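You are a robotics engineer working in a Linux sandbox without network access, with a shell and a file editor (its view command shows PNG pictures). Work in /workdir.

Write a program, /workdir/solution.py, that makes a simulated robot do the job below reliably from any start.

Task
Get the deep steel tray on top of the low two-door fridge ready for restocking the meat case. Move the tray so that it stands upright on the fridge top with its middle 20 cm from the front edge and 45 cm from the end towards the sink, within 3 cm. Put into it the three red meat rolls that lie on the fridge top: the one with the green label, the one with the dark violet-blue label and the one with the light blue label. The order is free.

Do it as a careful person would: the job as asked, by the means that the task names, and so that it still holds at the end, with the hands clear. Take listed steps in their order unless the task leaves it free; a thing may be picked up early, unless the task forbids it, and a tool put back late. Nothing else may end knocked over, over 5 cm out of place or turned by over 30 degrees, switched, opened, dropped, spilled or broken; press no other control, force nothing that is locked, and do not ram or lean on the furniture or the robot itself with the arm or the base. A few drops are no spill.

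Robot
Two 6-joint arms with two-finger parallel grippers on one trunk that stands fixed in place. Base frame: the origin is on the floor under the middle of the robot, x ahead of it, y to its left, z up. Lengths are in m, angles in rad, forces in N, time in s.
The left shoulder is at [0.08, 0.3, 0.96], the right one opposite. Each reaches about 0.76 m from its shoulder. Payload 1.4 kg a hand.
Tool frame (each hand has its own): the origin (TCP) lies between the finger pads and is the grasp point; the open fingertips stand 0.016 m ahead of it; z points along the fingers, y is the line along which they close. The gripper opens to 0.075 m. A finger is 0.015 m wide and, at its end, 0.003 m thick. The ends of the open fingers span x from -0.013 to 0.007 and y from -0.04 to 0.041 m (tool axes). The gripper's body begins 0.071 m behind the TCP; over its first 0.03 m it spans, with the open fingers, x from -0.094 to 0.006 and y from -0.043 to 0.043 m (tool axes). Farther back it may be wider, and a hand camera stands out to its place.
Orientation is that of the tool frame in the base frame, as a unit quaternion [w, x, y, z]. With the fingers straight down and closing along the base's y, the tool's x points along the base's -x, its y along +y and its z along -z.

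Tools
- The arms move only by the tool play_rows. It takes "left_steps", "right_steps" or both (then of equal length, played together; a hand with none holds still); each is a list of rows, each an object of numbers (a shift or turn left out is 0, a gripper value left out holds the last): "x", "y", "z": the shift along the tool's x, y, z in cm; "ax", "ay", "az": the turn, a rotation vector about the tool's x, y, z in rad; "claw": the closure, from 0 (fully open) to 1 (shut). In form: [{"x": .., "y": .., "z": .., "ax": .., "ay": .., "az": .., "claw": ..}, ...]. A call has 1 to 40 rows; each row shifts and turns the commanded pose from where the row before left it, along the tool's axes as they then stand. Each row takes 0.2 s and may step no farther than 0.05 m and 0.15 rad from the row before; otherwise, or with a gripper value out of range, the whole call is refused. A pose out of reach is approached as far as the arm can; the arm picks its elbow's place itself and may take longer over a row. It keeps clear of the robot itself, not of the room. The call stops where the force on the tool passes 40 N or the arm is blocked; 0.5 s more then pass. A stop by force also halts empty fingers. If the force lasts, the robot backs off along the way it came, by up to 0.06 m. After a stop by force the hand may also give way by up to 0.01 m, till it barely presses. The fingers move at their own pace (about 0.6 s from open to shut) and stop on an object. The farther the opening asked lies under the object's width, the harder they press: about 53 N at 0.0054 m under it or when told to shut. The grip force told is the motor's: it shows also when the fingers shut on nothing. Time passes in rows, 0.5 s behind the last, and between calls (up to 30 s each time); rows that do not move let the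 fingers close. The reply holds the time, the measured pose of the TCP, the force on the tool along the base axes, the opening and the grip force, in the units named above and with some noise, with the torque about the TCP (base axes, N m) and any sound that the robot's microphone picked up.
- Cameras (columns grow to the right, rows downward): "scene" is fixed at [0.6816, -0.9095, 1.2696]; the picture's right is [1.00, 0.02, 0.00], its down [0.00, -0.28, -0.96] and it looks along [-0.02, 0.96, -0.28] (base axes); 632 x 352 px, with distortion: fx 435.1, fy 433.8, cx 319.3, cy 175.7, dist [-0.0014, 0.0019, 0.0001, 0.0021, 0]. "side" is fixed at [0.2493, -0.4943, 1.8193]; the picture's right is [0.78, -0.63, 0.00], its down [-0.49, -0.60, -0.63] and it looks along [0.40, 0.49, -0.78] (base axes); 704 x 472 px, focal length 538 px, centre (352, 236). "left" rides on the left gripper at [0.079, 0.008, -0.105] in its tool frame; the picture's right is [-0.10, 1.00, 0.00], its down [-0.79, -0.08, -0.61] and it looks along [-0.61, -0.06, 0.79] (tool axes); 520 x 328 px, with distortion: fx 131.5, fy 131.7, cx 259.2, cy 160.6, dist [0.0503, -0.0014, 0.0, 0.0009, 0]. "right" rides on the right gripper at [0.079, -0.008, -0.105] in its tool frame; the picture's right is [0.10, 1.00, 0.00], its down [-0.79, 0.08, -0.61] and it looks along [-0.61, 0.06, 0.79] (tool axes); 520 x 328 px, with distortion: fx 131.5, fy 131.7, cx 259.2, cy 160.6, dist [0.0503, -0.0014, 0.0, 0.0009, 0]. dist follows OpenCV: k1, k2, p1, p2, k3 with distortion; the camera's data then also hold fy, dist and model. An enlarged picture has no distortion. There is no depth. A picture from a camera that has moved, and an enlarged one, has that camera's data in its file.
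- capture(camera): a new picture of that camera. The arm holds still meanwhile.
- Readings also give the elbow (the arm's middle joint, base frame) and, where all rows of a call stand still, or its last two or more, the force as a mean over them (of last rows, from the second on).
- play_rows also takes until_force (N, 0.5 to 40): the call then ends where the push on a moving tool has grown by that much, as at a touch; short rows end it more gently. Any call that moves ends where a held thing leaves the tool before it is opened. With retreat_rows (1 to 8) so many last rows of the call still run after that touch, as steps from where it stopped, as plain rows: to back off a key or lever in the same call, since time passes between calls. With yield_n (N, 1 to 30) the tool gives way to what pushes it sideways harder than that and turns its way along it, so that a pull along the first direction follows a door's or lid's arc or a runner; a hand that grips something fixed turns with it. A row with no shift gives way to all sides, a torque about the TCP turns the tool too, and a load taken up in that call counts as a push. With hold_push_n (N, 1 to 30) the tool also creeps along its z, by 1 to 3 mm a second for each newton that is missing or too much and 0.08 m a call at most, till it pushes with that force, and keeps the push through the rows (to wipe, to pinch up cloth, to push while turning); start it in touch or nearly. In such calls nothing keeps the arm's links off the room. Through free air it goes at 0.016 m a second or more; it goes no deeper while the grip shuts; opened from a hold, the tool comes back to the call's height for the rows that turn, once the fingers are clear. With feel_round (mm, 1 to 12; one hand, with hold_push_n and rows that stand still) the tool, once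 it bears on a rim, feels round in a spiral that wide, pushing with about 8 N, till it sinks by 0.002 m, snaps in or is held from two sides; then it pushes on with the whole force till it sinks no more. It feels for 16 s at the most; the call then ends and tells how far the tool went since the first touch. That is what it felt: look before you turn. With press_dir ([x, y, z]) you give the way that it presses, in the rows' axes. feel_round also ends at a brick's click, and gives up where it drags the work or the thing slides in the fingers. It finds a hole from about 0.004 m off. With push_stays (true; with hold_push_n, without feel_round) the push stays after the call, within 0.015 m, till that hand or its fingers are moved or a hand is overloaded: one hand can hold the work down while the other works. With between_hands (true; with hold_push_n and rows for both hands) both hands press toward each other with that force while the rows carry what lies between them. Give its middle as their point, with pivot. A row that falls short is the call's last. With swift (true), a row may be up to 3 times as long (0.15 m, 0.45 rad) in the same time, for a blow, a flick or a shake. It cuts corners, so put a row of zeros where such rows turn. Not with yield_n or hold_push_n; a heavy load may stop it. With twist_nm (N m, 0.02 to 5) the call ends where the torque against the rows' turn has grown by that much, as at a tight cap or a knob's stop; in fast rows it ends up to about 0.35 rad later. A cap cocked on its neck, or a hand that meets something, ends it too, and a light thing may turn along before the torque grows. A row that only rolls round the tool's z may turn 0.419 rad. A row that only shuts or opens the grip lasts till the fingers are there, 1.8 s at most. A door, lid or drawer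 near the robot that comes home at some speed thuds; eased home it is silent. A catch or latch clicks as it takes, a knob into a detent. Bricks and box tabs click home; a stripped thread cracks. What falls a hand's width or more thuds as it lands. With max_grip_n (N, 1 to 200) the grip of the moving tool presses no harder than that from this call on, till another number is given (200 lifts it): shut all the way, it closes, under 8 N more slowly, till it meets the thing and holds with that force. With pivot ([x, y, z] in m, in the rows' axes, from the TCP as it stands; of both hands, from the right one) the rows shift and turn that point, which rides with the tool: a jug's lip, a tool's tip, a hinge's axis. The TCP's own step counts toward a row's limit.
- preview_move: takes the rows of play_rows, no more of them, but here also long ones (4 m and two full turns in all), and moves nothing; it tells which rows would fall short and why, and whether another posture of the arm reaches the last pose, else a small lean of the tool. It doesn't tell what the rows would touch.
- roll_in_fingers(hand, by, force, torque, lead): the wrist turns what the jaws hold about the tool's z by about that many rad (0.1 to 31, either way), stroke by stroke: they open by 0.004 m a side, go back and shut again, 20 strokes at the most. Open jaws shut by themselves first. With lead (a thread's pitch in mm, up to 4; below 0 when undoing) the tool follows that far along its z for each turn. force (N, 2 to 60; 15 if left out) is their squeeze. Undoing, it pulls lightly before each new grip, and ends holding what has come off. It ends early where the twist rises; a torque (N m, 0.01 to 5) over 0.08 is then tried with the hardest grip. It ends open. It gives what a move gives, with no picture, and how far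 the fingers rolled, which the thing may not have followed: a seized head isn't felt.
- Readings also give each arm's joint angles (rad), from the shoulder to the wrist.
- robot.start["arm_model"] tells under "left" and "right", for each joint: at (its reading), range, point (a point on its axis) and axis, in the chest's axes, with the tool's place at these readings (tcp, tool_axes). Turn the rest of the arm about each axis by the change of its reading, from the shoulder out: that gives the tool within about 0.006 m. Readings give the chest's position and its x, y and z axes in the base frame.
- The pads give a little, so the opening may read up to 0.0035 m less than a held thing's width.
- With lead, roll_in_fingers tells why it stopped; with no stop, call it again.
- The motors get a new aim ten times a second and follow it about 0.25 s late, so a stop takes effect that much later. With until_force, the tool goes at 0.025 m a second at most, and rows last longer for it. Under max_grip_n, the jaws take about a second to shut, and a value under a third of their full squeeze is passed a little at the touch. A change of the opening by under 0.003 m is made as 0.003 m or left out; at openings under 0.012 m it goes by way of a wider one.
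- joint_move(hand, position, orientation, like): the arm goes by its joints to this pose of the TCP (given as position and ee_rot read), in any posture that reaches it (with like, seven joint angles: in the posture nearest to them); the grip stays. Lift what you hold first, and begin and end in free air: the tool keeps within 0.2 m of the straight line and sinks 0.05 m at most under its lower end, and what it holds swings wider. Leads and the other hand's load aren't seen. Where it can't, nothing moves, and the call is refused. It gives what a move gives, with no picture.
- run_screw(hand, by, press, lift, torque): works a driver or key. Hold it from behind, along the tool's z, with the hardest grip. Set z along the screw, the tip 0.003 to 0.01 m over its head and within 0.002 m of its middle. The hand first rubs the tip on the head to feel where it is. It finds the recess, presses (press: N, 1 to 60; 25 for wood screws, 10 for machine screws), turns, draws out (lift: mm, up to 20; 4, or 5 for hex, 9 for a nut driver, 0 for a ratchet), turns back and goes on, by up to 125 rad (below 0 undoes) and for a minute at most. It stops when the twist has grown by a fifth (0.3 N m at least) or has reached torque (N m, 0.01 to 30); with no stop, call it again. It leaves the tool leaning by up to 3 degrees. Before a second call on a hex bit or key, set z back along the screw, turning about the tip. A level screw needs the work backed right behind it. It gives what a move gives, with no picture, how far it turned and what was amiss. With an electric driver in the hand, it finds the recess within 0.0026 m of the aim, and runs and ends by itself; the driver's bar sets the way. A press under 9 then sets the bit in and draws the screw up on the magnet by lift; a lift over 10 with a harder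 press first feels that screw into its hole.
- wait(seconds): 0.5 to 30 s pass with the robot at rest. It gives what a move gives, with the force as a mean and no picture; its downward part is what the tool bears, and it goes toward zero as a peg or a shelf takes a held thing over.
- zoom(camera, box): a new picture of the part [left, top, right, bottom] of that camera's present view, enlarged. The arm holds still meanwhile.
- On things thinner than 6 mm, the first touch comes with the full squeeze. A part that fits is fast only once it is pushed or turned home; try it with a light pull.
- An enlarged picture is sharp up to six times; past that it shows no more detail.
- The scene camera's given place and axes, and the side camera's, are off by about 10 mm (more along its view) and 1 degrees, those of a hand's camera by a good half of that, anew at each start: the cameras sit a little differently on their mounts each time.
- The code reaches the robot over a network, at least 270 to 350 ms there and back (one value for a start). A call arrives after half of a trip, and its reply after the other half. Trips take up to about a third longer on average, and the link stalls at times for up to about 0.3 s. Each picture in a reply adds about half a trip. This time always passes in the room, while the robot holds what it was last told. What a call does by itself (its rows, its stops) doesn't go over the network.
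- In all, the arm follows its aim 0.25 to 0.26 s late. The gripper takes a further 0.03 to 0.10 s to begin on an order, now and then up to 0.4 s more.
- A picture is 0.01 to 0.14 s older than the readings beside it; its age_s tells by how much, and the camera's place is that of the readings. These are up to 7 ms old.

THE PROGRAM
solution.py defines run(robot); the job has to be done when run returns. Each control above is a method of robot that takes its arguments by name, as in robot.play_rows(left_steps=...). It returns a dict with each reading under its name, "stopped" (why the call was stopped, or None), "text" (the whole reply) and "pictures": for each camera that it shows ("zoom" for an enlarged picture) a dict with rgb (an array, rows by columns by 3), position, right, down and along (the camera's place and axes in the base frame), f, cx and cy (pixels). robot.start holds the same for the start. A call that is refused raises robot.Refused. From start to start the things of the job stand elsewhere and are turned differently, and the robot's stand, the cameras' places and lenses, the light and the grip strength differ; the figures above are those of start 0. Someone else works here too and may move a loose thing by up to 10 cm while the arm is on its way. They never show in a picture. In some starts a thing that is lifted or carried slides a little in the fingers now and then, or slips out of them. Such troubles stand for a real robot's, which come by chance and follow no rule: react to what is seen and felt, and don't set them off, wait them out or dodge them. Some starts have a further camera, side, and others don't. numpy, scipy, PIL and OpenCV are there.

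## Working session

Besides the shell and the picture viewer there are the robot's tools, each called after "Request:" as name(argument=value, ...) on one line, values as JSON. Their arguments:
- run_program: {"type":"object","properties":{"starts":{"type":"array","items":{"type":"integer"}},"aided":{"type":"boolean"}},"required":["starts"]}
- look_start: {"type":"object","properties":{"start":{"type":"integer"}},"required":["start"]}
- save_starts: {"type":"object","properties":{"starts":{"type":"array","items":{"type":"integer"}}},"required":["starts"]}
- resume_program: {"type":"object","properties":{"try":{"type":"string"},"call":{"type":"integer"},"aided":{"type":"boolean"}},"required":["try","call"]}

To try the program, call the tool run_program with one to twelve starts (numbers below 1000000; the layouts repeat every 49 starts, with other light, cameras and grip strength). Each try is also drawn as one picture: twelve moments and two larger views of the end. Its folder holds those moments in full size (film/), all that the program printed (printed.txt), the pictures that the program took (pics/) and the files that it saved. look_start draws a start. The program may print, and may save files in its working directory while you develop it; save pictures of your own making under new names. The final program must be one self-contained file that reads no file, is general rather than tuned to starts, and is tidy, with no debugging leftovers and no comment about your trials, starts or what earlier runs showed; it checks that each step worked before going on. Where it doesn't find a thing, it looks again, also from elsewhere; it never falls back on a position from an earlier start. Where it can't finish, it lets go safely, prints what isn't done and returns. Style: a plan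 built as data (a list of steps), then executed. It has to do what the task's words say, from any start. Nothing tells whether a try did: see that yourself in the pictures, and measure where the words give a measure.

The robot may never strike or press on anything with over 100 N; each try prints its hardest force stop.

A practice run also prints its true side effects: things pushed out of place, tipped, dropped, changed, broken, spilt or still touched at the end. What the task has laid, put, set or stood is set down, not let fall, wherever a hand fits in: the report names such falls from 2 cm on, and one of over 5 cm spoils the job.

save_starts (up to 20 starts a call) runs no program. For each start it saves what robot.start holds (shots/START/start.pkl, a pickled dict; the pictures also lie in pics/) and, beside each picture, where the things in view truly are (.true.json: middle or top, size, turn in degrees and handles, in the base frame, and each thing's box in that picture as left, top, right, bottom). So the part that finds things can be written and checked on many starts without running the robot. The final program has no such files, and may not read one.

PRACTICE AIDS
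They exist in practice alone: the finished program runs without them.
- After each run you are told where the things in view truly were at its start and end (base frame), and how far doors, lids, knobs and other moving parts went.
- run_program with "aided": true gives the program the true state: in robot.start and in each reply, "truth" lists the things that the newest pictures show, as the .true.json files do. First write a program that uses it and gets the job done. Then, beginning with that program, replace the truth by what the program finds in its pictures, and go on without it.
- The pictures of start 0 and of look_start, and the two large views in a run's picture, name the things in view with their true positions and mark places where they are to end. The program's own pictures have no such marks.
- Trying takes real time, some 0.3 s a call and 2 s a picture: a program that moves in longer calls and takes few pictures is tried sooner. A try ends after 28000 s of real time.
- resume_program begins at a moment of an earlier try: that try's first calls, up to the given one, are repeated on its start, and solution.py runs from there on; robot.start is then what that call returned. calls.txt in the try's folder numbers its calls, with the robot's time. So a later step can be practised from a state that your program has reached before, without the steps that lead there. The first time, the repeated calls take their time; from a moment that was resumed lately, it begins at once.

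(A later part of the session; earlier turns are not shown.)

```bash
cd /workdir && ls && cat mk.sh && cat src/a_geo.py
```

```text
__pycache__
dev
mk.sh
mont.py
pics
runs
shots
solution.py
src
src_013
start0
summ.py
cd /workdir; cat src/a_geo.py src/b_vis.py src/c_scene.py src/d_arm.py src/e_job.py $1 > solution.py; python3 -m py_compile solution.py && wc -l solution.py
"""Sets the steel tray at its place on the fridge top and lays the three meat rolls into it."""
from collections import Counter, namedtuple
from contextlib import suppress
from dataclasses import dataclass
from functools import partial

import cv2
import numpy as np
from scipy.ndimage import map_coordinates
from scipy.optimize import differential_evolution
from scipy.spatial.transform import Rotation

# The fridge top and the things on it (m). Flat things have a pose (x, y, yaw), rolls (x, y, z, yaw, pitch, spin).
TOP_HEIGHT, TOP_HALF = 0.87, np.array([0.35, 0.45])
GOAL = np.array([0.20, 0.45]) - TOP_HALF
TRAY_HALF, TRAY_HEIGHT, TRAY_CORNER, FLANGE, TRAY_FLOOR = np.array([0.1325, 0.1625]), 0.10, 0.03, 0.014, 0.004
ROLL_RADIUS, ROLL_HALF = 0.0312, 0.049
ROLL_HEIGHT, ROLL_CORE = TOP_HEIGHT + ROLL_RADIUS, np.array([[-0.06], [0.0], [0.06]])
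FULL_OPENING = 0.075

# Hue (degrees) and the saturation at which a colour counts in full.
LABELS = {"green": (132, 0.36), "violet-blue": (250, 0.48), "light blue": (195, 0.32)}
MEAT = (2, 0.48)

UP = np.array([0.0, 0.0, 1.0])
RANDOM = np.random.default_rng(0)


class Trouble(Exception):
    """Something went otherwise than planned; the step has to begin anew."""


# ---------------------------------------------------------------- geometry

def norm(v):
    return np.linalg.norm(v, axis=-1)


def unit(v):
    return v / norm(v)[..., None]


def dot(a, b):
    return (a * b).sum(-1)


def wrap(a, period=2 * np.pi):
    return (a + period / 2) % period - period / 2


def heading(a):
    a = np.asarray(a, float)
    return np.stack([np.cos(a), np.sin(a), np.zeros_like(a)], -1)


def bearing(v):
    return np.arctan2(v[..., 1], v[..., 0])


def turn(axis, angle=1.0):
    v = np.asarray(axis, float) * np.asarray(angle, float)[..., None]
    return Rotation.from_rotvec(v.reshape(-1, 3)).as_matrix().reshape(v.shape + (3,))


def flip(R):
    return np.swapaxes(R, -1, -2)


def apply(R, v):
    return (R @ np.asarray(v, float)[..., None])[..., 0]


def place(points, pose):
    """Points of a flat thing in the base frame."""
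    pose = np.asarray(pose)[..., None, :]
    c, s = np.cos(pose[..., 2]), np.sin(pose[..., 2])
    x, y, z = np.moveaxis(points, -1, 0)
    return np.stack([pose[..., 0] + c * x - s * y, pose[..., 1] + s * x + c * y, TOP_HEIGHT + z + 0 * c], -1)


def local(points, pose):
    """Base-frame points in the frame of a flat thing."""
    return (np.asarray(points) - [pose[0], pose[1], TOP_HEIGHT]) @ turn(UP, pose[2])


def beyond(points, pose, half):
    """How far points lie outside a flat thing's rectangle, seen from above (below zero: inside)."""
    over = np.abs(local(points, pose)[..., :2]) - half
    return norm(np.maximum(over, 0)) + np.minimum(over.max(-1), 0)


def roll_axes(pose):
    """Axes of a roll: x along it, z through its label."""
    return turn(UP, pose[..., 3]) @ turn([0, 1, 0], pose[..., 4]) @ turn([1, 0, 0], pose[..., 5])


def roll_core(middle, yaw):
    """Points along the axis of a level roll."""
    return middle[..., None, :] + ROLL_CORE * heading(yaw)[..., None, :]


def search(cost, first, step, rounds=14, count=200, keep=20):
    """Minimise a vectorised cost by evolving the best of the first samples. Returns the best and its cost."""
    pool, costs = first[:0], np.zeros(0)
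    for k in range(rounds):
        pool, costs = np.vstack([pool, first]), np.concatenate([costs] + [cost(part) for part in np.array_split(first, len(first) // 500 + 1)])
        best = np.argsort(costs)[:keep]
        pool, costs = pool[best], costs[best]
        a, b, c = pool[RANDOM.integers(len(pool), size=(3, count))]
        noise = RANDOM.normal(size=a.shape) * step * 0.1 ** (k / rounds + RANDOM.random((count, 1)))
        first = a + RANDOM.random((count, 1)) * 0.8 * (b - c) + noise
    return pool[0], costs[0]


def around(middle, spread, count):
    return np.vstack([middle, middle + RANDOM.normal(size=(count - 1, len(middle))) * spread])


class Kinematics:
    """Closed-form kinematics of one arm. Angles: yaw, three pitches, wrist swing, wrist roll."""

    def __init__(self, model, chest):
        used = [i for i, (lo, hi) in enumerate(model["range"]) if hi > lo]
        point = np.array(model["point"])[used] + chest
        axis = np.array(model["axis"])[used]
        tcp, R = np.array(model["tcp"]) + chest, np.array(model["tool_axes"]).T
        along = np.linalg.lstsq(np.stack([axis[4], -axis[5]], 1), point[5] - point[4], rcond=None)[0]
        wrist = point[4] + along[0] * axis[4]
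        self.base = np.array([point[0][0], point[0][1], point[1][2]])
        self.lead = norm(point[1] - self.base)
        self.links = norm(np.array([point[2] - point[1], point[3] - point[2], wrist - point[3]]))
        self.tool = R.T @ (tcp - wrist)
        self.low, self.high = np.full(6, -9.0), np.full(6, 9.0)
        now = self.inverse(tcp, R)[0]
        side = heading(now[0] + np.pi / 2)
        sign = np.sign(dot(axis, np.array([UP, side, side, side, np.cross(wrist - point[3], side), R[:, 2]])))
        ends = now[:, None] + sign[:, None] * (np.array(model["range"])[used] - np.array(model["at"])[used, None])
        self.low, self.high = ends.min(1), ends.max(1)
        self.low[2] = max(self.low[2], 0.0)

    def inverse(self, p, R):
        """Joint angles for tool poses, the spare reach (m) and the spare joint travel (rad)."""
        w = p - apply(R, self.tool) - self.base
        yaw = bearing(w)
        out, side, z = heading(yaw), heading(yaw + np.pi / 2), R[..., 2]
        swing = np.arcsin(np.clip(dot(z, side), -1, 1))
        pitch = np.arctan2(dot(z, out), z[..., 2]) % (2 * np.pi)
        normal = np.cos(pitch)[..., None] * out - np.sin(pitch)[..., None] * UP
        roll = np.arctan2(-dot(R[..., 1], normal), dot(R[..., 0], normal))
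        a, b, c = self.links
        r = dot(w, out) - self.lead - c * np.sin(pitch)
        h = w[..., 2] - c * np.cos(pitch)
        d = np.hypot(r, h)
        elbow = np.arccos(np.clip((d * d - a * a - b * b) / (2 * a * b), -1, 1))
        shoulder = np.arctan2(r, h) - np.arctan2(b * np.sin(elbow), a + b * np.cos(elbow))
        q = np.stack([yaw, shoulder, elbow, pitch - shoulder - elbow, swing, roll], -1)
        travel = np.minimum(q - self.low, self.high - q)
        travel[..., 2] = self.high[2] - elbow
        return q, a + b - d, travel.min(-1)

    def forward(self, q):
        """Tool position, tool axes and the places of elbow, wrist hinge and wrist centre."""
        out, side = heading(q[..., 0]), heading(q[..., 0] + np.pi / 2)
        at, joints = self.base + self.lead * out, []
        for k, length in enumerate(self.links):
            pitch = q[..., 1:k + 2].sum(-1)[..., None]
            link = np.sin(pitch) * out + np.cos(pitch) * UP
            at = at + length * link
            joints.append(at)
        normal = np.cross(side, link)
        z = np.cos(q[..., 4:5]) * link + np.sin(q[..., 4:5]) * side
        x = np.cos(q[..., 5:6]) * normal + np.sin(q[..., 5:6]) * np.cross(z, normal)
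        R = np.stack([x, np.cross(z, x), z], -1)
        return at + apply(R, self.tool), R, np.stack(joints, -2)
```

```bash
cd /workdir && cat src/b_vis.py
```

```text
# ---------------------------------------------------------------- seeing

def edge_samples(corners, spacing, contrast):
    """Rows of point, tangent and contrast (+1: brighter to the left, -1: darker, 0: either) along a polyline."""
    rows = []
    for a, b in zip(corners[:-1], corners[1:]):
        count = max(1, round(norm(b - a) / spacing))
        rows += [[*(a + (k + 0.5) / count * (b - a)), *unit(b - a), contrast] for k in range(count)]
    return np.array(rows)


def outline(half, corner, height, spacing, contrast):
    """Edge samples anticlockwise round a rectangle with rounded corners."""
    corners = []
    for k, signs in enumerate([(1, 1), (-1, 1), (-1, -1), (1, -1)]):
        centre = np.r_[(half - corner) * signs, height]
        corners += [centre + corner * heading((k + part) * np.pi / 2) for part in ((0.25, 0.75) if corner else (0,))]
    return edge_samples(np.array(corners + corners[:1]), spacing, contrast)


def finger_edges():
    """The open fingers' outline as the hand camera sees it, in the tool frame."""
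    outer = np.array([(0.006, 0.0392, 0.011), (0.006, 0.0513, -0.03), (0.006, 0.0639, -0.06)])
    inner = np.array([(-0.04, 0.0375, -0.035), (-0.005, 0.0375, 0.016)])
    return np.vstack([edge_samples(line * [1, side, 1], 0.005, side) for line in (outer, inner) for side in (1, -1)])


def hand_hulls(opening):
    """Convex parts of the hand that cover its camera's picture, in the tool frame."""
    finger = np.array([(0.007, 0, 0.016), (-0.011, 0, 0.016), (0.007, 0.027, -0.058), (0.007, 0.032, -0.07),
                       (-0.04, 0, -0.035), (-0.04, 0.027, -0.075), (-0.09, 0, -0.065)]) + [0, opening / 2, 0]
    return [finger, finger * [1, -1, 1], np.array([(0.003, y, z) for y in (0.04, -0.04) for z in (-0.062, -0.12)])]


Skin = namedtuple("Skin", "points normals areas kinds")
RED, LABEL, WHITE, BLACK, STREAKED, PLAIN = range(6)


def roll_skin(spacing):
    """Samples of a roll's surface with the kind of colour that its wrapper has there."""
    arc, angle = np.meshgrid(np.arange(-0.092 + spacing / 2, 0.092, spacing), np.arange(0, 2 * np.pi, spacing / ROLL_RADIUS))
    arc, angle = (arc + (angle / spacing * ROLL_RADIUS % 2 - 0.5) * spacing / 2).ravel(), wrap(angle).ravel()
    bend = np.sign(arc) * np.maximum(np.abs(arc) - ROLL_HALF, 0) / ROLL_RADIUS
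    normals = np.stack([np.sin(bend), np.cos(bend) * np.sin(angle), np.cos(bend) * np.cos(angle)], 1)
    points = ROLL_RADIUS * normals + np.clip(arc, -ROLL_HALF, ROLL_HALF)[:, None] * [1, 0, 0]
    angle, from_band = np.degrees(angle), np.abs(arc + 0.0085)
    on_label, on_logo = (np.abs(angle + 6) < 82) & (from_band < 0.041), (arc < -0.028) & (np.abs(angle + 11) < 31)
    regions = [(np.abs(arc) > 0.081, BLACK), ((np.abs(angle) > 128) & (from_band < 0.044), PLAIN), (np.abs(angle) > 124, BLACK),
               (np.abs(arc) > 0.07, STREAKED), (np.abs(angle) > 101, WHITE), (~on_label, RED), (from_band > 0.0325, WHITE), (on_logo, PLAIN)]
    kinds = np.select(*zip(*regions), LABEL)
    return Skin(*(np.float32(a) for a in (points, normals, np.cos(bend) * spacing ** 2)), kinds)


TOP_EDGES = np.vstack([outline(TOP_HALF - [0.004, 0.001], 0, 0, 0.03, 1),
                       edge_samples(np.array([(-TOP_HALF[0], y, -0.037) for y in (0.44, -0.44)]), 0.04, 0)])
TRAY_EDGES = np.vstack([outline(TRAY_HALF + 0.002, TRAY_CORNER, TRAY_HEIGHT, 0.02, 0),
                        outline(TRAY_HALF + 0.001 - FLANGE, TRAY_CORNER - FLANGE, TRAY_HEIGHT, 0.02, -1)])
COARSE_SKIN, FINE_SKIN = roll_skin(0.0115), roll_skin(0.0049)
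DIRECTIONS = 24


class Picture:
    """One picture with its lens, its edges sorted by direction and its colour maps."""

    def __init__(self, data):
        self.rgb = np.asarray(data["rgb"])
        self.size = self.rgb.shape[1::-1]
        self.focal = np.float32([data["f"], data.get("fy", data["f"])])
        self.centre = np.float32([data["cx"], data["cy"]])
        self.dist = np.float32(np.zeros(5) if data.get("dist") is None else data["dist"])
        self.clear = np.ones(self.rgb.shape[:2], np.uint8)
        self.edge_tables, self.colour_maps = None, {}

    def pixels(self, seen):
        """Pixels of points in the camera's frame; those behind it land outside the picture."""
        depth = np.maximum(seen[..., 2], 1e-3)
        x, y = seen[..., 0] / depth, seen[..., 1] / depth
        r2 = np.minimum(x * x + y * y, 9.0)
        k1, k2, p1, p2, _ = self.dist
        gain = 1 + r2 * (k1 + k2 * r2) + 2 * (p1 * y + p2 * x)
        return np.stack([x * gain + p2 * r2, y * gain + p1 * r2], -1) * self.focal + self.centre

    def rays(self, pixels):
        """Unit rays in the camera's frame."""
        rays = np.concatenate([(pixels - self.centre) / self.focal, np.ones_like(pixels[..., :1])], -1)
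        for _ in range(12):
            rays[..., :2] += 0.7 * (pixels - self.pixels(rays)) / self.focal
        return unit(rays)

    def index(self, pixels):
        """Rows, columns, and whether the pixels are in the picture and not covered."""
        col, row = pixels[..., 0], pixels[..., 1]
        inside = (col > 1) & (row > 1) & (col < self.size[0] - 2) & (row < self.size[1] - 2)
        row, col = (np.where(inside, a + 0.5, 0).astype(np.int32) for a in (row, col))
        return row, col, inside & (self.clear[row, col] > 0)

    def cover(self, seen):
        """Leave out what lies behind a convex body, given by points in the camera's frame."""
        hull = cv2.convexHull(np.int32(np.clip(self.pixels(seen), -3000, 3000)))
        cv2.fillConvexPoly(self.clear, hull, 0)
        cv2.polylines(self.clear, [hull], True, 0, int(self.focal[0] * 0.03) + 1)

    def edges(self):
        """Edge points, their weights, and for each direction and pixel the distance to and the number of the nearest one."""
        if self.edge_tables is None:
            grey = cv2.GaussianBlur(self.rgb.astype(np.float32).mean(2), (0, 0), 1.0)
            gx, gy = cv2.Sobel(grey, cv2.CV_32F, 1, 0) / 8, cv2.Sobel(grey, cv2.CV_32F, 0, 1) / 8
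            strength = np.hypot(gx, gy)
            floor = max(0.8, 2.5 * np.percentile(strength[(grey >= np.percentile(grey, 30)) & (grey <= max(240, np.median(grey)))], 35))
            thin = cv2.Canny(np.int16(gx * 50), np.int16(gy * 50), floor * 50, floor * 100, L2gradient=True)
            row, col = np.nonzero(thin * self.clear)
            way = unit(np.stack([gx[row, col], gy[row, col]], 1))
            a, b, c = (map_coordinates(strength, [row + k * way[:, 1], col + k * way[:, 0]], order=1, mode="nearest") for k in (-1, 0, 1))
            points = np.stack([col, row], 1) + way * np.clip((a - c) / np.minimum(2 * (a - 2 * b + c), -1e-3), -0.7, 0.7)[:, None]
            distance = np.full((DIRECTIONS, *grey.shape), 99.0, np.float32)
            nearest = np.zeros(distance.shape, np.int32)
            for k in range(DIRECTIONS):
                chosen = np.flatnonzero(np.abs(wrap(bearing(way) - k * 2 * np.pi / DIRECTIONS)) < 0.3)
                if len(chosen):
                    free = np.ones(grey.shape, np.uint8)
                    free[row[chosen], col[chosen]] = 0
                    distance[k], label = cv2.distanceTransformWithLabels(free, cv2.DIST_L2, 5, labelType=cv2.DIST_LABEL_PIXEL)
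                    nearest[k] = chosen[label - 1]
            self.edge_tables = points, np.minimum(b / (4 * floor), 1) ** 0.7, distance, nearest
        return self.edge_tables

    def match(self, start, end, contrast, slack):
        """For model edges from start to end (pixels): how well a like edge fits, its number, and their visibility."""
        _, weights, distance, nearest = self.edges()
        row, col, visible = self.index(start)
        k = np.round((bearing(end - start) - np.pi / 2) * DIRECTIONS / (2 * np.pi)).astype(np.int32)
        left, right = (k % DIRECTIONS, row, col), ((k + DIRECTIONS // 2) % DIRECTIONS, row, col)
        a, b = np.where(contrast >= 0, distance[left], 99), np.where(contrast <= 0, distance[right], 99)
        number = np.where(a <= b, nearest[left], nearest[right])
        reach = slack ** 2 * (0.7 + 0.06 * dot(end - start, end - start))
        return visible * weights[number] / (1 + np.minimum(a, b) ** 2 / reach), number, visible

    def colours(self, label):
        """For each kind of colour on the roll with this label: how much each pixel speaks for it (-1.5 to 1)."""
        if label not in self.colour_maps:
            rgb = cv2.GaussianBlur(self.rgb.astype(np.float32), (0, 0), 0.6) + 1
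            level = rgb.max(2)
            plain = (level > 50) & (level < 245) & (rgb.min(2) > 0.65 * level)
            if plain.any():
                rgb /= np.median((rgb / rgb.mean(2, keepdims=True))[plain], 0)
            hue, saturation, value = cv2.split(cv2.cvtColor(rgb, cv2.COLOR_RGB2HSV))
            saturation *= value / (value + 15)
            shares = {name: np.clip((saturation / full - 0.4) / 0.6, 0, 1) * np.clip((32 - np.abs(wrap(hue - middle, 360))) / 12, 0, 1)
                      for name, (middle, full) in dict(LABELS, red=MEAT).items()}
            red, own, coloured = shares["red"], shares[label], sum(shares.values())
            value, grey = value / np.percentile(value, 60), np.maximum(1 - coloured, 0)
            dark, bright = np.clip(2.2 - 5 * value, 0, 1) * grey, np.clip(3 * value - 2.4, 0, 1) * grey
            maps = [2.5 * red - 1 - 0.5 * coloured + 0.5 * dark, 2.3 * own - 0.4 - 0.9 * coloured + 0.3 * bright, 0.6 * bright - 0.2 - 0.3 * coloured - 0.5 * dark,
                    1.2 * dark - 0.4 - 0.4 * coloured, 1.2 * (red + dark) - 0.4 - 0.4 * (coloured - red), -0.5 * coloured]
            self.colour_maps[label] = np.stack([cv2.GaussianBlur(m, (0, 0), 0.8) for m in maps])
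        return self.colour_maps[label]


class View:
    """Pictures from one place of one camera, and the error of that place (shift, turn about a pivot)."""

    def __init__(self, pictures, position, axes, pivot, spread):
        self.pictures, self.position, self.axes, self.pivot = pictures, position, axes, pivot
        self.spread = np.repeat(spread, 3) if len(spread) == 2 else np.array(spread)
        self.error = np.zeros(6)

    def camera(self, error=None):
        """The camera's corrected position and axes (rows)."""
        error = self.error if error is None else error
        R = turn(error[..., 3:])
        return self.pivot + error[..., :3] + apply(R, self.position - self.pivot), self.axes @ flip(R)

    def seen(self, points, error=None):
        position, axes = self.camera(error)
        return (points - position[..., None, :]) @ flip(axes)

    def cover(self, points):
        for picture in self.pictures:
            picture.cover(self.seen(points))

    def ends(self, model, pose, error=None):
        """Both ends of each model edge sample in the camera's frame."""
        return [self.seen(place(model[:, :3] + d * model[:, 3:6], pose), error) for d in (0.0, 0.005)]

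    def support(self, model, pose, error=None, slack=1.5):
        """How many samples of the model lie on edges, and how many are in sight, summed over the pictures."""
        found = total = 0
        ends = self.ends(model, pose, error)
        for picture in self.pictures:
            fit, _, visible = picture.match(*map(picture.pixels, ends), model[:, 6], slack)
            found = found + fit.sum(-1)
            total = total + visible.sum(-1)
        return np.array([found, total])

    def register(self, models, poses, count=4500):
        """Find the error of this view from things whose poses are known. Returns the share of their edges that fit."""
        def support(error, slack):
            return sum(self.support(model, pose, error, slack) for model, pose in zip(models, poses))

        def cost(error, slack):
            return 0.5 * norm(error / self.spread) ** 2 - support(error, slack)[0]

        first = self.spread * RANDOM.uniform(-1, 1, (count, 6)) * np.repeat([1.2, 2.5], 3)
        starts = [self.error] + [search(partial(cost, slack=4.0), part, self.spread, rounds=8, count=120)[0] for part in np.array_split(first, 3)]
        step = np.minimum(self.spread, np.repeat([0.008, 0.045], 3)) / 3
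        self.error = search(partial(cost, slack=1.5), np.vstack([around(start, step, 100) for start in starts]), step, count=120)[0]
        found, total = support(self.error, 1.5)
        return found / max(total, sum(map(len, models)) / 3)

    def likeness(self, label, poses, skin, tray):
        """The solid angle in which rolls at these poses look as they should, and the solid angle in sight."""
        position, axes = self.camera()
        A, offset = roll_axes(poses), poses[:, :3] - position
        seen = skin.points @ np.float32(flip(axes @ A)) + np.float32(offset @ axes.T)[:, None]
        facing = np.float32(-apply(flip(A), offset)) @ skin.normals.T - dot(skin.points, skin.normals)
        angles = np.maximum(facing, 0) * skin.areas / dot(seen, seen) ** 1.5
        if tray is not None:
            eye = np.float32(local(position, tray))
            rays = seen @ np.float32(axes @ turn(UP, tray[2]))
            rim = np.minimum((TRAY_HEIGHT - eye[2]) / np.minimum(rays[..., 2], -1e-3), 1)
            inside = [(np.abs(eye[0] + t * rays[..., 0]) < TRAY_HALF[0] - 0.01) & (np.abs(eye[1] + t * rays[..., 1]) < TRAY_HALF[1] - 0.01) for t in (1, rim)]
            angles = angles * (inside[0] == inside[1])
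        found = total = 0
        for picture in self.pictures:
            row, col, visible = picture.index(picture.pixels(seen))
            found = found + (angles * visible * picture.colours(label)[skin.kinds, row, col]).sum(-1)
            total = total + (angles * visible).sum(-1)
        return np.array([found, total])

    def spots(self, label, height, count):
        """Places at this height where the pictures show the label's colour or red."""
        position, axes = self.camera()
        spots = []
        for picture in self.pictures:
            for kind in (LABEL, LABEL, RED, STREAKED):
                pixels = np.argwhere((picture.colours(label)[kind] > 0.2) & (picture.clear > 0))[:, ::-1]
                if len(pixels):
                    rays = picture.rays(RANDOM.choice(pixels, count).astype(float)) @ axes
                    spots.append(position + rays * (height - position[2]) / np.minimum(rays[:, 2:], -1e-3))
        return np.vstack(spots + [np.zeros((0, 3))])


def adjust(views, models, poses, spreads, slacks=(3, 2, 2, 1.5, 1.5, 1.2, 1.2)):
    """Fit the poses of flat things and the views' errors to the edges together. Returns the poses."""
    count = len(models)
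    state = np.concatenate([np.ravel(poses)] + [view.error for view in views])
    anchor = np.concatenate([np.ravel(poses), np.zeros(6 * len(views))])
    firmness = np.concatenate([np.ravel(spreads)] + [view.spread for view in views]) ** -2.0
    nudges = np.vstack([np.zeros(9), np.eye(9) * 1e-5])
    for slack in slacks:
        normal, pull = np.diag(firmness), firmness * (anchor - state)
        for v, view in enumerate(views):
            for m, model in enumerate(models):
                which = np.r_[3 * m:3 * m + 3, 3 * count + 6 * v:3 * count + 6 * v + 6]
                trial = state[which] + nudges
                for picture in view.pictures:
                    start, end = map(picture.pixels, view.ends(model, trial[:, :3], trial[:, 3:]))
                    fit, number, _ = picture.match(start[0], end[0], model[:, 6], slack)
                    use = fit > 0.05
                    across = unit((end[0] - start[0])[use] + 1e-9)[:, ::-1] * [1, -1]
                    miss = dot(picture.edges()[0][number[use]] - start[0, use], across)
                    slope = dot(start[1:, use] - start[0, use], across) / 1e-5
                    weight = 0.5 * fit[use] ** 2 / (0.7 + 0.06 * dot(end[0] - start[0], end[0] - start[0])[use])
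                    normal[np.ix_(which, which)] += (slope * weight) @ slope.T
                    pull[which] += slope @ (weight * miss)
        state = state + np.linalg.solve(normal, pull)
    for view, error in zip(views, state[3 * count:].reshape(-1, 6)):
        view.error = error
    return state[:3 * count].reshape(-1, 3)


def best_adjusted(views, models, trials, spreads):
    """Adjust from each trial's poses and errors, and keep the result that explains the edges best."""
    results = []
    for poses, errors in trials:
        for view, error in zip(views, errors):
            view.error = error
        poses = adjust(views, models, poses, spreads)
        merit = sum(view.support(model, pose)[0] for view in views for model, pose in zip(models, poses))
        results.append((merit - 0.5 * sum(norm(view.error / view.spread) ** 2 for view in views), poses, [view.error for view in views]))
    _, poses, errors = max(results, key=lambda result: result[0])
    for view, error in zip(views, errors):
        view.error = error
    return poses
```

```bash
cd /workdir && cat src/c_scene.py
```

```text
class Scene:
    """Where the fridge top, the tray and the rolls are believed to be."""

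    def __init__(self):
        self.top, self.tray, self.rolls, self.last_seen, self.quality = None, None, {}, {}, {}

    def spot(self, offset):
        """The pose at an offset from the middle of the fridge top, square to it."""
        return np.r_[place(np.r_[offset, 0][None], self.top)[0, :2], self.top[2]]

    def loading_spot(self):
        """Where the left hand reaches all of the tray's floor: at the front edge, before its shoulder."""
        return self.spot([0.14 - TOP_HALF[0], min(0.30 - self.top[1], 0.27)])

    def sweep_gap(self, cores, goal):
        """How far rolls, given by points of their axes, stay from the tray on its straight way to a goal."""
        path = np.linspace(self.tray, [*goal[:2], self.tray[2]], 8)
        return np.min([beyond(cores, pose, TRAY_HALF - FLANGE) for pose in path], (0, -1)) - ROLL_RADIUS

    def shift_tray(self, step):
        for label in filter(self.in_tray, LABELS):
            self.rolls[label][:2] += step
        self.tray = self.tray + [*step, 0]

    def in_tray(self, label):
        pose = self.rolls.get(label)
        return pose is not None and beyond(pose[:3], self.tray, TRAY_HALF) < -ROLL_RADIUS

    def clearance(self, points, radii, without=()):
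        """How far spheres stay from the furniture, the tray's walls and the rolls, the least over the last axis."""
        gaps = [np.full(points.shape[:-1], 1.0)]
        if "top" not in without:
            beside = np.abs(local(points, self.top)[..., 1]) > TOP_HALF[1]
            gaps.append(points[..., 2] - TOP_HEIGHT + 0.002 - 0.04 * beside)
        if "tray" not in without:
            above = points[..., 2] - TOP_HEIGHT - TRAY_HEIGHT
            aside = np.abs(beyond(points, self.tray, TRAY_HALF - FLANGE / 2) - 0.04 * np.minimum(above, 0)) - FLANGE / 2 + 0.04 * np.minimum(above, 0)
            gaps.append(np.hypot(np.maximum(aside, 0), np.maximum(above, 0)) + np.minimum(np.maximum(aside, above), 0))
        for label, pose in self.rolls.items():
            if label not in without:
                axis, offset = roll_axes(pose)[:, 0], points - pose[:3]
                gaps.append(norm(offset - np.clip(offset @ axis, -0.058, 0.058)[..., None] * axis) - ROLL_RADIUS)
        return (np.min(gaps, 0) - radii).min(-1)

    def find_top(self, views):
        """Try a grid of places before the robot, letting each view's error take its best value for each."""
        grid = np.array([(x, y, 0) for x in np.arange(0.52, 0.92, 0.02) for y in np.arange(-0.3, 0.46, 0.02)])
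        votes = sum(np.max([view.support(TOP_EDGES[::3], grid, error, 5.0)[0] for error in around(np.zeros(6), view.spread * 0.7, 40)], 0) for view in views)
        trials = []
        for _ in range(3):
            pose = grid[votes.argmax()]
            votes[norm(grid - pose) < 0.035] = 0
            for view in views:
                view.register([TOP_EDGES], [pose], 3000)
            trials.append(([pose], [view.error for view in views]))
        pose = best_adjusted(views, [TOP_EDGES], trials, [(0.05, 0.05, 0.01)])[0]
        found, total = sum(view.support(TOP_EDGES, pose) for view in views)
        return pose if found > 0.35 * total else None

    def find_tray(self, views):
        def cost(poses):
            return -sum(view.support(TRAY_EDGES[::2], poses, None, 4.0)[0] for view in views)

        def refine(starts, count):
            trials = [([self.top, pose], [view.error for view in views]) for start in starts for pose in around(start, [0.008, 0.012, 0.03], count)]
            return best_adjusted(views, [TOP_EDGES, TRAY_EDGES], trials, [(1e-4, 1e-4, 1e-4), (0.05, 0.05, 0.3)])[1]

        room = np.r_[TOP_HALF - 0.08, np.pi / 2]
        first = self.top + RANDOM.uniform(-room, room, (6000, 3)) * np.where(RANDOM.random((6000, 1)) < 0.5, [1, 1, 0.1], 1)
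        pose = refine([search(cost, part, [0.03, 0.03, 0.2], rounds=8, count=100)[0] for part in np.array_split(first, 3)], 3)
        for view in views:
            view.register([TOP_EDGES, TRAY_EDGES], [self.top, pose], 1500)
        pose = refine([pose], 8)
        found, total = max((view.support(TRAY_EDGES, pose) for view in views), key=lambda support: support[0])
        return np.r_[pose[:2], wrap(pose[2], np.pi)] if found > 0.4 * max(total, len(TRAY_EDGES) * 0.7) else None

    def track_tray(self, view):
        """Follow the tray in a view whose error is known. It counts as moved only where another place fits clearly better."""
        def cost(poses, slack):
            return 0.5 * norm((poses - self.tray) / spread) ** 2 - view.support(TRAY_EDGES, poses, None, slack)[0]

        spread = np.array([0.06, 0.06, 0.15])
        elsewhere = search(partial(cost, slack=4.0), around(self.tray, spread, 3000), spread / 3, rounds=8)[0]
        near, far = (search(partial(cost, slack=1.5), around(start, spread / 10, 200), spread / 15) for start in (self.tray, elsewhere))
        pose = far[0] if far[1] < 1.2 * near[1] else near[0]
        found, total = view.support(TRAY_EDGES, pose)
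        if found < 0.3 * total:
            return False
        self.shift_tray(pose[:2] - self.tray[:2])
        self.tray = pose
        return True

    def find_roll(self, views, label, least, height_spread=0.004, pitch_spread=0.03):
        """The pose of a roll on the top that suits the pictures best, or None if it suits them less than the least."""
        def cost(poses, skin):
            fit = sum(view.likeness(label, poses, skin, self.tray)[0] for view in views) / sum(whole)
            overlap = -self.clearance(roll_core(poses[:, :3], poses[:, 3]), ROLL_RADIUS - 0.02, ("top", "tray", label))
            return 0.003 * (((poses[:, 2] - ROLL_HEIGHT) / height_spread) ** 2 + (poses[:, 4] / pitch_spread) ** 2) + 10 * np.maximum(overlap, 0) - fit

        spots = np.vstack([view.spots(label, ROLL_HEIGHT + 0.02, 500) for view in views])
        spots = spots[beyond(spots, self.top, TOP_HALF) < 0.02]
        if not len(spots):
            return None
        first = around(np.r_[0, 0, ROLL_HEIGHT, 0, 0, 0], [0.02, 0.02, height_spread, 9, pitch_spread, 1.3], 2400)
        first[:, :2] += RANDOM.choice(spots, len(first))[:, :2]
        if label in self.last_seen:
            first[:800] = around(self.last_seen[label], [0.015, 0.015, height_spread, 0.1, pitch_spread, 1.3], 800)
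        whole = [len(view.pictures) * 0.0093 / norm(np.median(spots, 0) - view.position) ** 2 for view in views]
        step = np.array([0.02, 0.02, height_spread, 0.5, pitch_spread, 0.8])
        pose = search(partial(cost, skin=COARSE_SKIN), first, step, rounds=12, count=150)[0]
        pose = search(partial(cost, skin=FINE_SKIN), around(pose, step / 5, 80), step / 3, rounds=14, count=50, keep=10)[0]
        fits = [view.likeness(label, pose[None], FINE_SKIN, self.tray)[:, 0] for view in views]
        self.quality[label] = max(found / max(total, 0.25 * size) for (found, total), size in zip(fits, whole))
        return pose if self.quality[label] > least else None

    def update(self, views):
        """Find the tray and the rolls in the views, the plainest rolls first. Tells whether all are found."""
        views = [view for view in views if view.register([TOP_EDGES], [self.top]) > 0.3]
        tray = self.find_tray(views) if views else None
        if tray is None:
            return False
        self.last_seen.update(self.rolls)
        self.tray, self.rolls = tray, {}
        for least in (0.3, 0.1):
            for label in LABELS:
                if label not in self.rolls and (pose := self.find_roll(views, label, least)) is not None:
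                    self.rolls[label] = pose
        return len(self.rolls) == len(LABELS)
```

```bash
cd /workdir && cat src/d_arm.py
```

```text
# ---------------------------------------------------------------- moving

# Points on a finger's outside (x, y beyond the pad, z) and spheres round the rest of the hand (x, y, z, radius).
FINGER_POINTS = np.array([(x, y, z) for y, z, back in [(0.002, 0.015, -0.011), (0.005, 0, -0.02), (0.009, -0.015, -0.028),
                          (0.014, -0.03, -0.037), (0.02, -0.045, -0.045), (0.026, -0.06, -0.045), (0.029, -0.073, -0.045)] for x in (0.005, back)])
HAND_SPHERES = np.array([(x, y, -0.085, 0.02) for x in (-0.008, -0.044, -0.08) for y in (-0.029, 0.029)]
                        + [(-0.044, 0, -0.13, 0.04), (0.04, 0, -0.12, 0.012), (0.088, 0, -0.117, 0.022)])
LINK_RADIUS = 0.045

# Joint angles from which a hand's camera overlooks the fridge top. The arm rests at the first.
LOOKOUTS = {"left": np.array([(-1.13, -0.54, 1.53, 1.66, 0.92, 1.94), (1.04, -0.47, 1.73, 1.66, -1.06, -1.94)]),
            "right": np.array([(-0.98, -0.47, 1.68, 1.66, 1.06, 1.94), (1.25, -0.64, 1.58, 1.66, -0.85, -1.94)])}


def hold_axes(yaw, pitch, bank):
    """Tool axes for gripping across a level line with this heading, pitched along it and banked round it."""
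    along, across = heading(yaw), heading(np.asarray(yaw) + np.pi / 2)
    pitch, bank = np.asarray(pitch, float)[..., None], np.asarray(bank, float)[..., None]
    down = np.sin(bank) * across - np.cos(bank) * UP
    z = np.cos(pitch) * down + np.sin(pitch) * along
    x = np.sin(pitch) * down - np.cos(pitch) * along
    return np.stack([x, np.cross(z, x), z], -1)


def camera_of(data):
    return np.array(data["position"], float), np.array([data["right"], data["down"], data["along"]], float)


def shortfall(value, least, ample):
    """A cost that is small where a margin is less than ample, and 1 or more where it is a millimetre under the least."""
    return np.maximum(ample - value, 0) ** 2 / ample + 1000 * np.maximum(least - value, 0)


def angle_between(A, B):
    return Rotation.from_matrix(A.T @ B).magnitude()


class Arm:
    """One arm with its hand camera. Poses are a position and a matrix of tool axes in the base frame."""

    def __init__(self, robot, side, scene):
        self.robot, self.side, self.scene = robot, side, scene
        self.kinematics = Kinematics(robot.start["arm_model"][side], np.array(robot.start["chest position"]))
        self.reading = robot.start
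        self.command = self.read_pose()
        self.stopped = False        # after a stop, the commanded pose is only roughly known
        self.error = np.zeros(6)    # true pose minus read pose near the present posture
        self.mount = None           # shift of the camera from its given place, in the tool frame
        self.load = None

    def read_pose(self):
        return np.array(self.reading[f"{self.side}_position"]), Rotation.from_quat(np.roll(self.reading[f"{self.side}_ee_rot"], -1)).as_matrix()

    def pose(self):
        p, R = self.read_pose()
        return p + self.error[:3], turn(self.error[3:]) @ R

    def as_read(self, p, R):
        return p - self.error[:3], turn(-self.error[3:]) @ R

    def opening(self):
        return self.reading[f"{self.side}_grip_width"]

    def holds_roll(self):
        return 0.05 < self.opening() < 0.069

    def outward(self, p):
        return unit((p - self.kinematics.base) * [1, 1, 0])

    def clearance(self, p, R, opening, joints, without=(), between=None):
        """How far hand and arm stay from the things, except for the fingers from what is to lie between them."""
        finger = FINGER_POINTS + [0, opening / 2, 0]
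        fingers, hand = (p[..., None, :] + points @ flip(R) for points in (np.vstack([finger, finger * [1, -1, 1]]), HAND_SPHERES[:, :3]))
        body = np.concatenate([hand, joints, (joints[..., :1, :] + 2 * joints[..., 1:2, :]) / 3], -2)
        return np.minimum(self.scene.clearance(fingers, 0.002, (*without, between)),
                          self.scene.clearance(body, np.r_[HAND_SPHERES[:, 3], np.full(4, LINK_RADIUS)], without))

    def strain(self, points, R, opening, without=(), between=None):
        """The cost of tool poses along a way (the first axis), from the spare reach, joint travel and clearance."""
        q, reach, travel = self.kinematics.inverse(*self.as_read(points, R + np.zeros(points.shape)[..., None]))
        gap = self.clearance(points, R, opening, self.kinematics.forward(q)[2], without, between)
        return shortfall(reach.min(0), 0.003, 0.02) + shortfall(0.1 * travel.min(0), 0.008, 0.02) + shortfall(gap.min(0), 0.002, 0.02)

    def play(self, rows, **options):
        for first in range(0, len(rows), 40):
            self.reading = self.robot.play_rows(**{f"{self.side}_steps": rows[first:first + 40]}, **options)
            if self.reading["stopped"] or "out of reach" in self.reading["text"]:
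                self.command, self.stopped = self.read_pose(), True
                raise Trouble(f"the {self.side} arm was stopped: {self.reading['stopped'] or 'out of reach'}")

    def glide(self, poses, pace, opening=None):
        """Command the tool through read poses in straight lines, pace metres a row."""
        (p, R), rows = self.command, []
        for next_p, next_R in poses:
            twist = Rotation.from_matrix(R.T @ next_R).as_rotvec()
            count = int(max(norm(next_p - p) / pace, norm(twist) / min(0.14, 5 * pace))) + 1
            for _ in range(count):
                rows.append(dict(zip(("x", "y", "z", "ax", "ay", "az"), np.r_[100 * R.T @ (next_p - p), twist].astype(float) / count)))
                R = R @ turn(twist / count)
            p = next_p
        if opening is not None:
            rows[0]["claw"] = 1 - opening / FULL_OPENING
        self.command = p, R
        self.play([{key: float(value) for key, value in row.items()} for row in rows])

    def reachable(self, p, R):
        """The pose, drawn in and tilted as far as the arm's length and the ends of its joints demand."""
        for _ in range(20):
            q, reach, travel = self.kinematics.inverse(p, R)
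            if reach < 0.0005:
                p = p - (0.001 - reach) * self.outward(p)
            elif travel < 0.03:
                R = self.kinematics.forward(np.clip(q, self.kinematics.low + 0.035, self.kinematics.high - 0.035))[1]
            else:
                break
        return p, R

    def shift(self, step, pace=0.012):
        self.glide([self.reachable(self.command[0] + step, self.command[1])], pace)

    def settle(self, p, R, tries=2, pace=0.012):
        """Bring the tool to a true pose nearby, making up for the arm's sag and friction."""
        for _ in range(tries):
            now_p, now_R = self.pose()
            if norm(p - now_p) > 0.003 or angle_between(now_R, R) > 0.03:
                self.glide([self.reachable(self.command[0] + p - now_p, R @ now_R.T @ self.command[1])], pace)

    def travel(self, goal, opening=None):
        """Go by the joints to a posture, raising the shoulder on the way as far as the things below demand."""
        start = self.kinematics.inverse(*self.command)[0]
        routes = []
        for lifts in [(a, b) for a in (0, 0.12, 0.25, 0.4) for b in (0, 0.12, 0.25, 0.4)] if self.scene.tray is not None else [(0, 0)]:
            corners = [start, start - np.eye(6)[1] * lifts[0], goal - np.eye(6)[1] * lifts[1], goal]
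            q = np.vstack([np.linspace(a, b, int(np.ceil(np.abs(b - a).max() / 0.06)) + 1)[1:] for a, b in zip(corners, corners[1:])] + [goal])
            p, R, joints = self.kinematics.forward(q)
            gap = 1.0
            if self.scene.tray is not None:
                without = [self.load.label] if self.load else []
                gap = self.clearance(p, R, FULL_OPENING, joints, without)
                if self.load:
                    gap = np.minimum(gap, self.scene.clearance(self.load.points(p, R), ROLL_RADIUS + 0.015, without))
                gap = np.minimum(gap + np.maximum(0.03 - np.minimum(norm(p - p[0]), norm(p - p[-1])), 0), 0.03).min()
            routes.append((gap - 0.01 * sum(lifts), p, R))
        _, p, R = max(routes, key=lambda route: route[0])
        keep = np.r_[np.arange(1, len(p) - 1, 2), len(p) - 1]
        self.glide(list(zip(p[keep], R[keep])), 0.03 if self.load else 0.045, opening)

    def park(self, lookout, opening):
        """Go up to a lookout."""
        self.error = np.zeros(6)
        self.rise()
        self.travel(LOOKOUTS[self.side][lookout], opening)
        if self.stopped:
            p, R = self.command
            self.reading = self.robot.joint_move(hand=self.side, position=p.tolist(), orientation=np.roll(Rotation.from_matrix(R).as_quat(), 1).tolist(),
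                                                 like=self.reading[f"{self.side}_joint angles"])
            self.stopped = False

    def go(self, p, R, opening=None):
        """Bring the tool to a true pose anywhere."""
        sag = 0.015 * UP if self.load else 0
        self.travel(self.kinematics.inverse(*self.reachable(*self.as_read(p + sag, R)))[0], opening)
        self.settle(p, R, tries=1, pace=0.02)

    def descend(self, way, tolerance):
        """Follow a way down, and make sure that nothing holds the hand up."""
        for p in way.points[[0, 2]]:
            self.settle(p, way.axes, tries=1)
        self.settle(way.points[-1], way.axes, tries=1 if self.load else 2, pace=0.008)
        if norm(self.pose()[0] - way.points[-1]) > tolerance:
            raise Trouble(f"something is in the {self.side} hand's way")

    def ascend(self, way):
        """Go up from here as the way came down."""
        sag = 0.015 * UP if self.load else 0
        start = self.read_pose()[0] + sag - way.points[-1]
        self.glide([self.reachable(start + p, self.command[1]) for p in way.points[[2, 0]]], 0.012)

    def rise(self):
        """Lift the fingers clear of the tray's rim."""
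        height = TOP_HEIGHT + TRAY_HEIGHT + (0.07 if self.load else 0.04) - self.read_pose()[0][2]
        if height > 0.01:
            self.shift(height * UP, 0.025)

    def slide(self, step):
        """Move what is held along the top."""
        goal = self.read_pose()[0] + step
        for _ in range(3):
            rest = (goal - self.read_pose()[0]) * [1, 1, 0]
            if norm(rest) > 0.003:
                self.shift(rest, 0.01)

    def grip(self, force):
        self.play([{"claw": 1.0}], max_grip_n=force)
        self.play([{}])

    def release(self):
        """Ease off sideways, then open the fingers."""
        with suppress(Trouble):
            self.shift((self.read_pose()[0] - self.command[0]) * [1, 1, 0])
        self.load = None
        self.play([{"claw": 0.0}])

    def calibrate(self):
        """Learn from the open fingers' outline how the camera sits on its mount."""
        data = self.robot.capture(camera=self.side)["pictures"][self.side]
        (p, R), (position, axes) = self.read_pose(), camera_of(data)
        position = R.T @ (position - p) + TOP_HEIGHT * UP
        view = View([Picture(data)], position, axes @ R, position, (0.004, 0.001))
        self.mount = view.error[:3] if view.register([finger_edges()], [np.zeros(3)]) > 0.5 else np.zeros(3)

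    def look(self, detail=None, enlargement=2.25):
        """The view of the hand camera, with an enlarged picture round a point of detail."""
        data = self.robot.capture(camera=self.side)["pictures"][self.side]
        (p, R), (position, axes) = self.read_pose(), camera_of(data)
        view = View([Picture(data)], position + R @ self.mount, axes, p, (0.007, 0.045))
        if detail is not None:
            half = np.array(view.pictures[0].size) / (2 * enlargement)
            middle = np.clip(view.pictures[0].pixels(view.seen(detail[None]))[0], half, view.pictures[0].size - half)
            box = np.r_[middle - half, middle + half].astype(int).tolist()
            view.pictures.append(Picture(self.robot.zoom(camera=self.side, box=box)["pictures"]["zoom"]))
        for hull in hand_hulls(self.opening()):
            view.cover(p + hull @ R.T)
        return view
```

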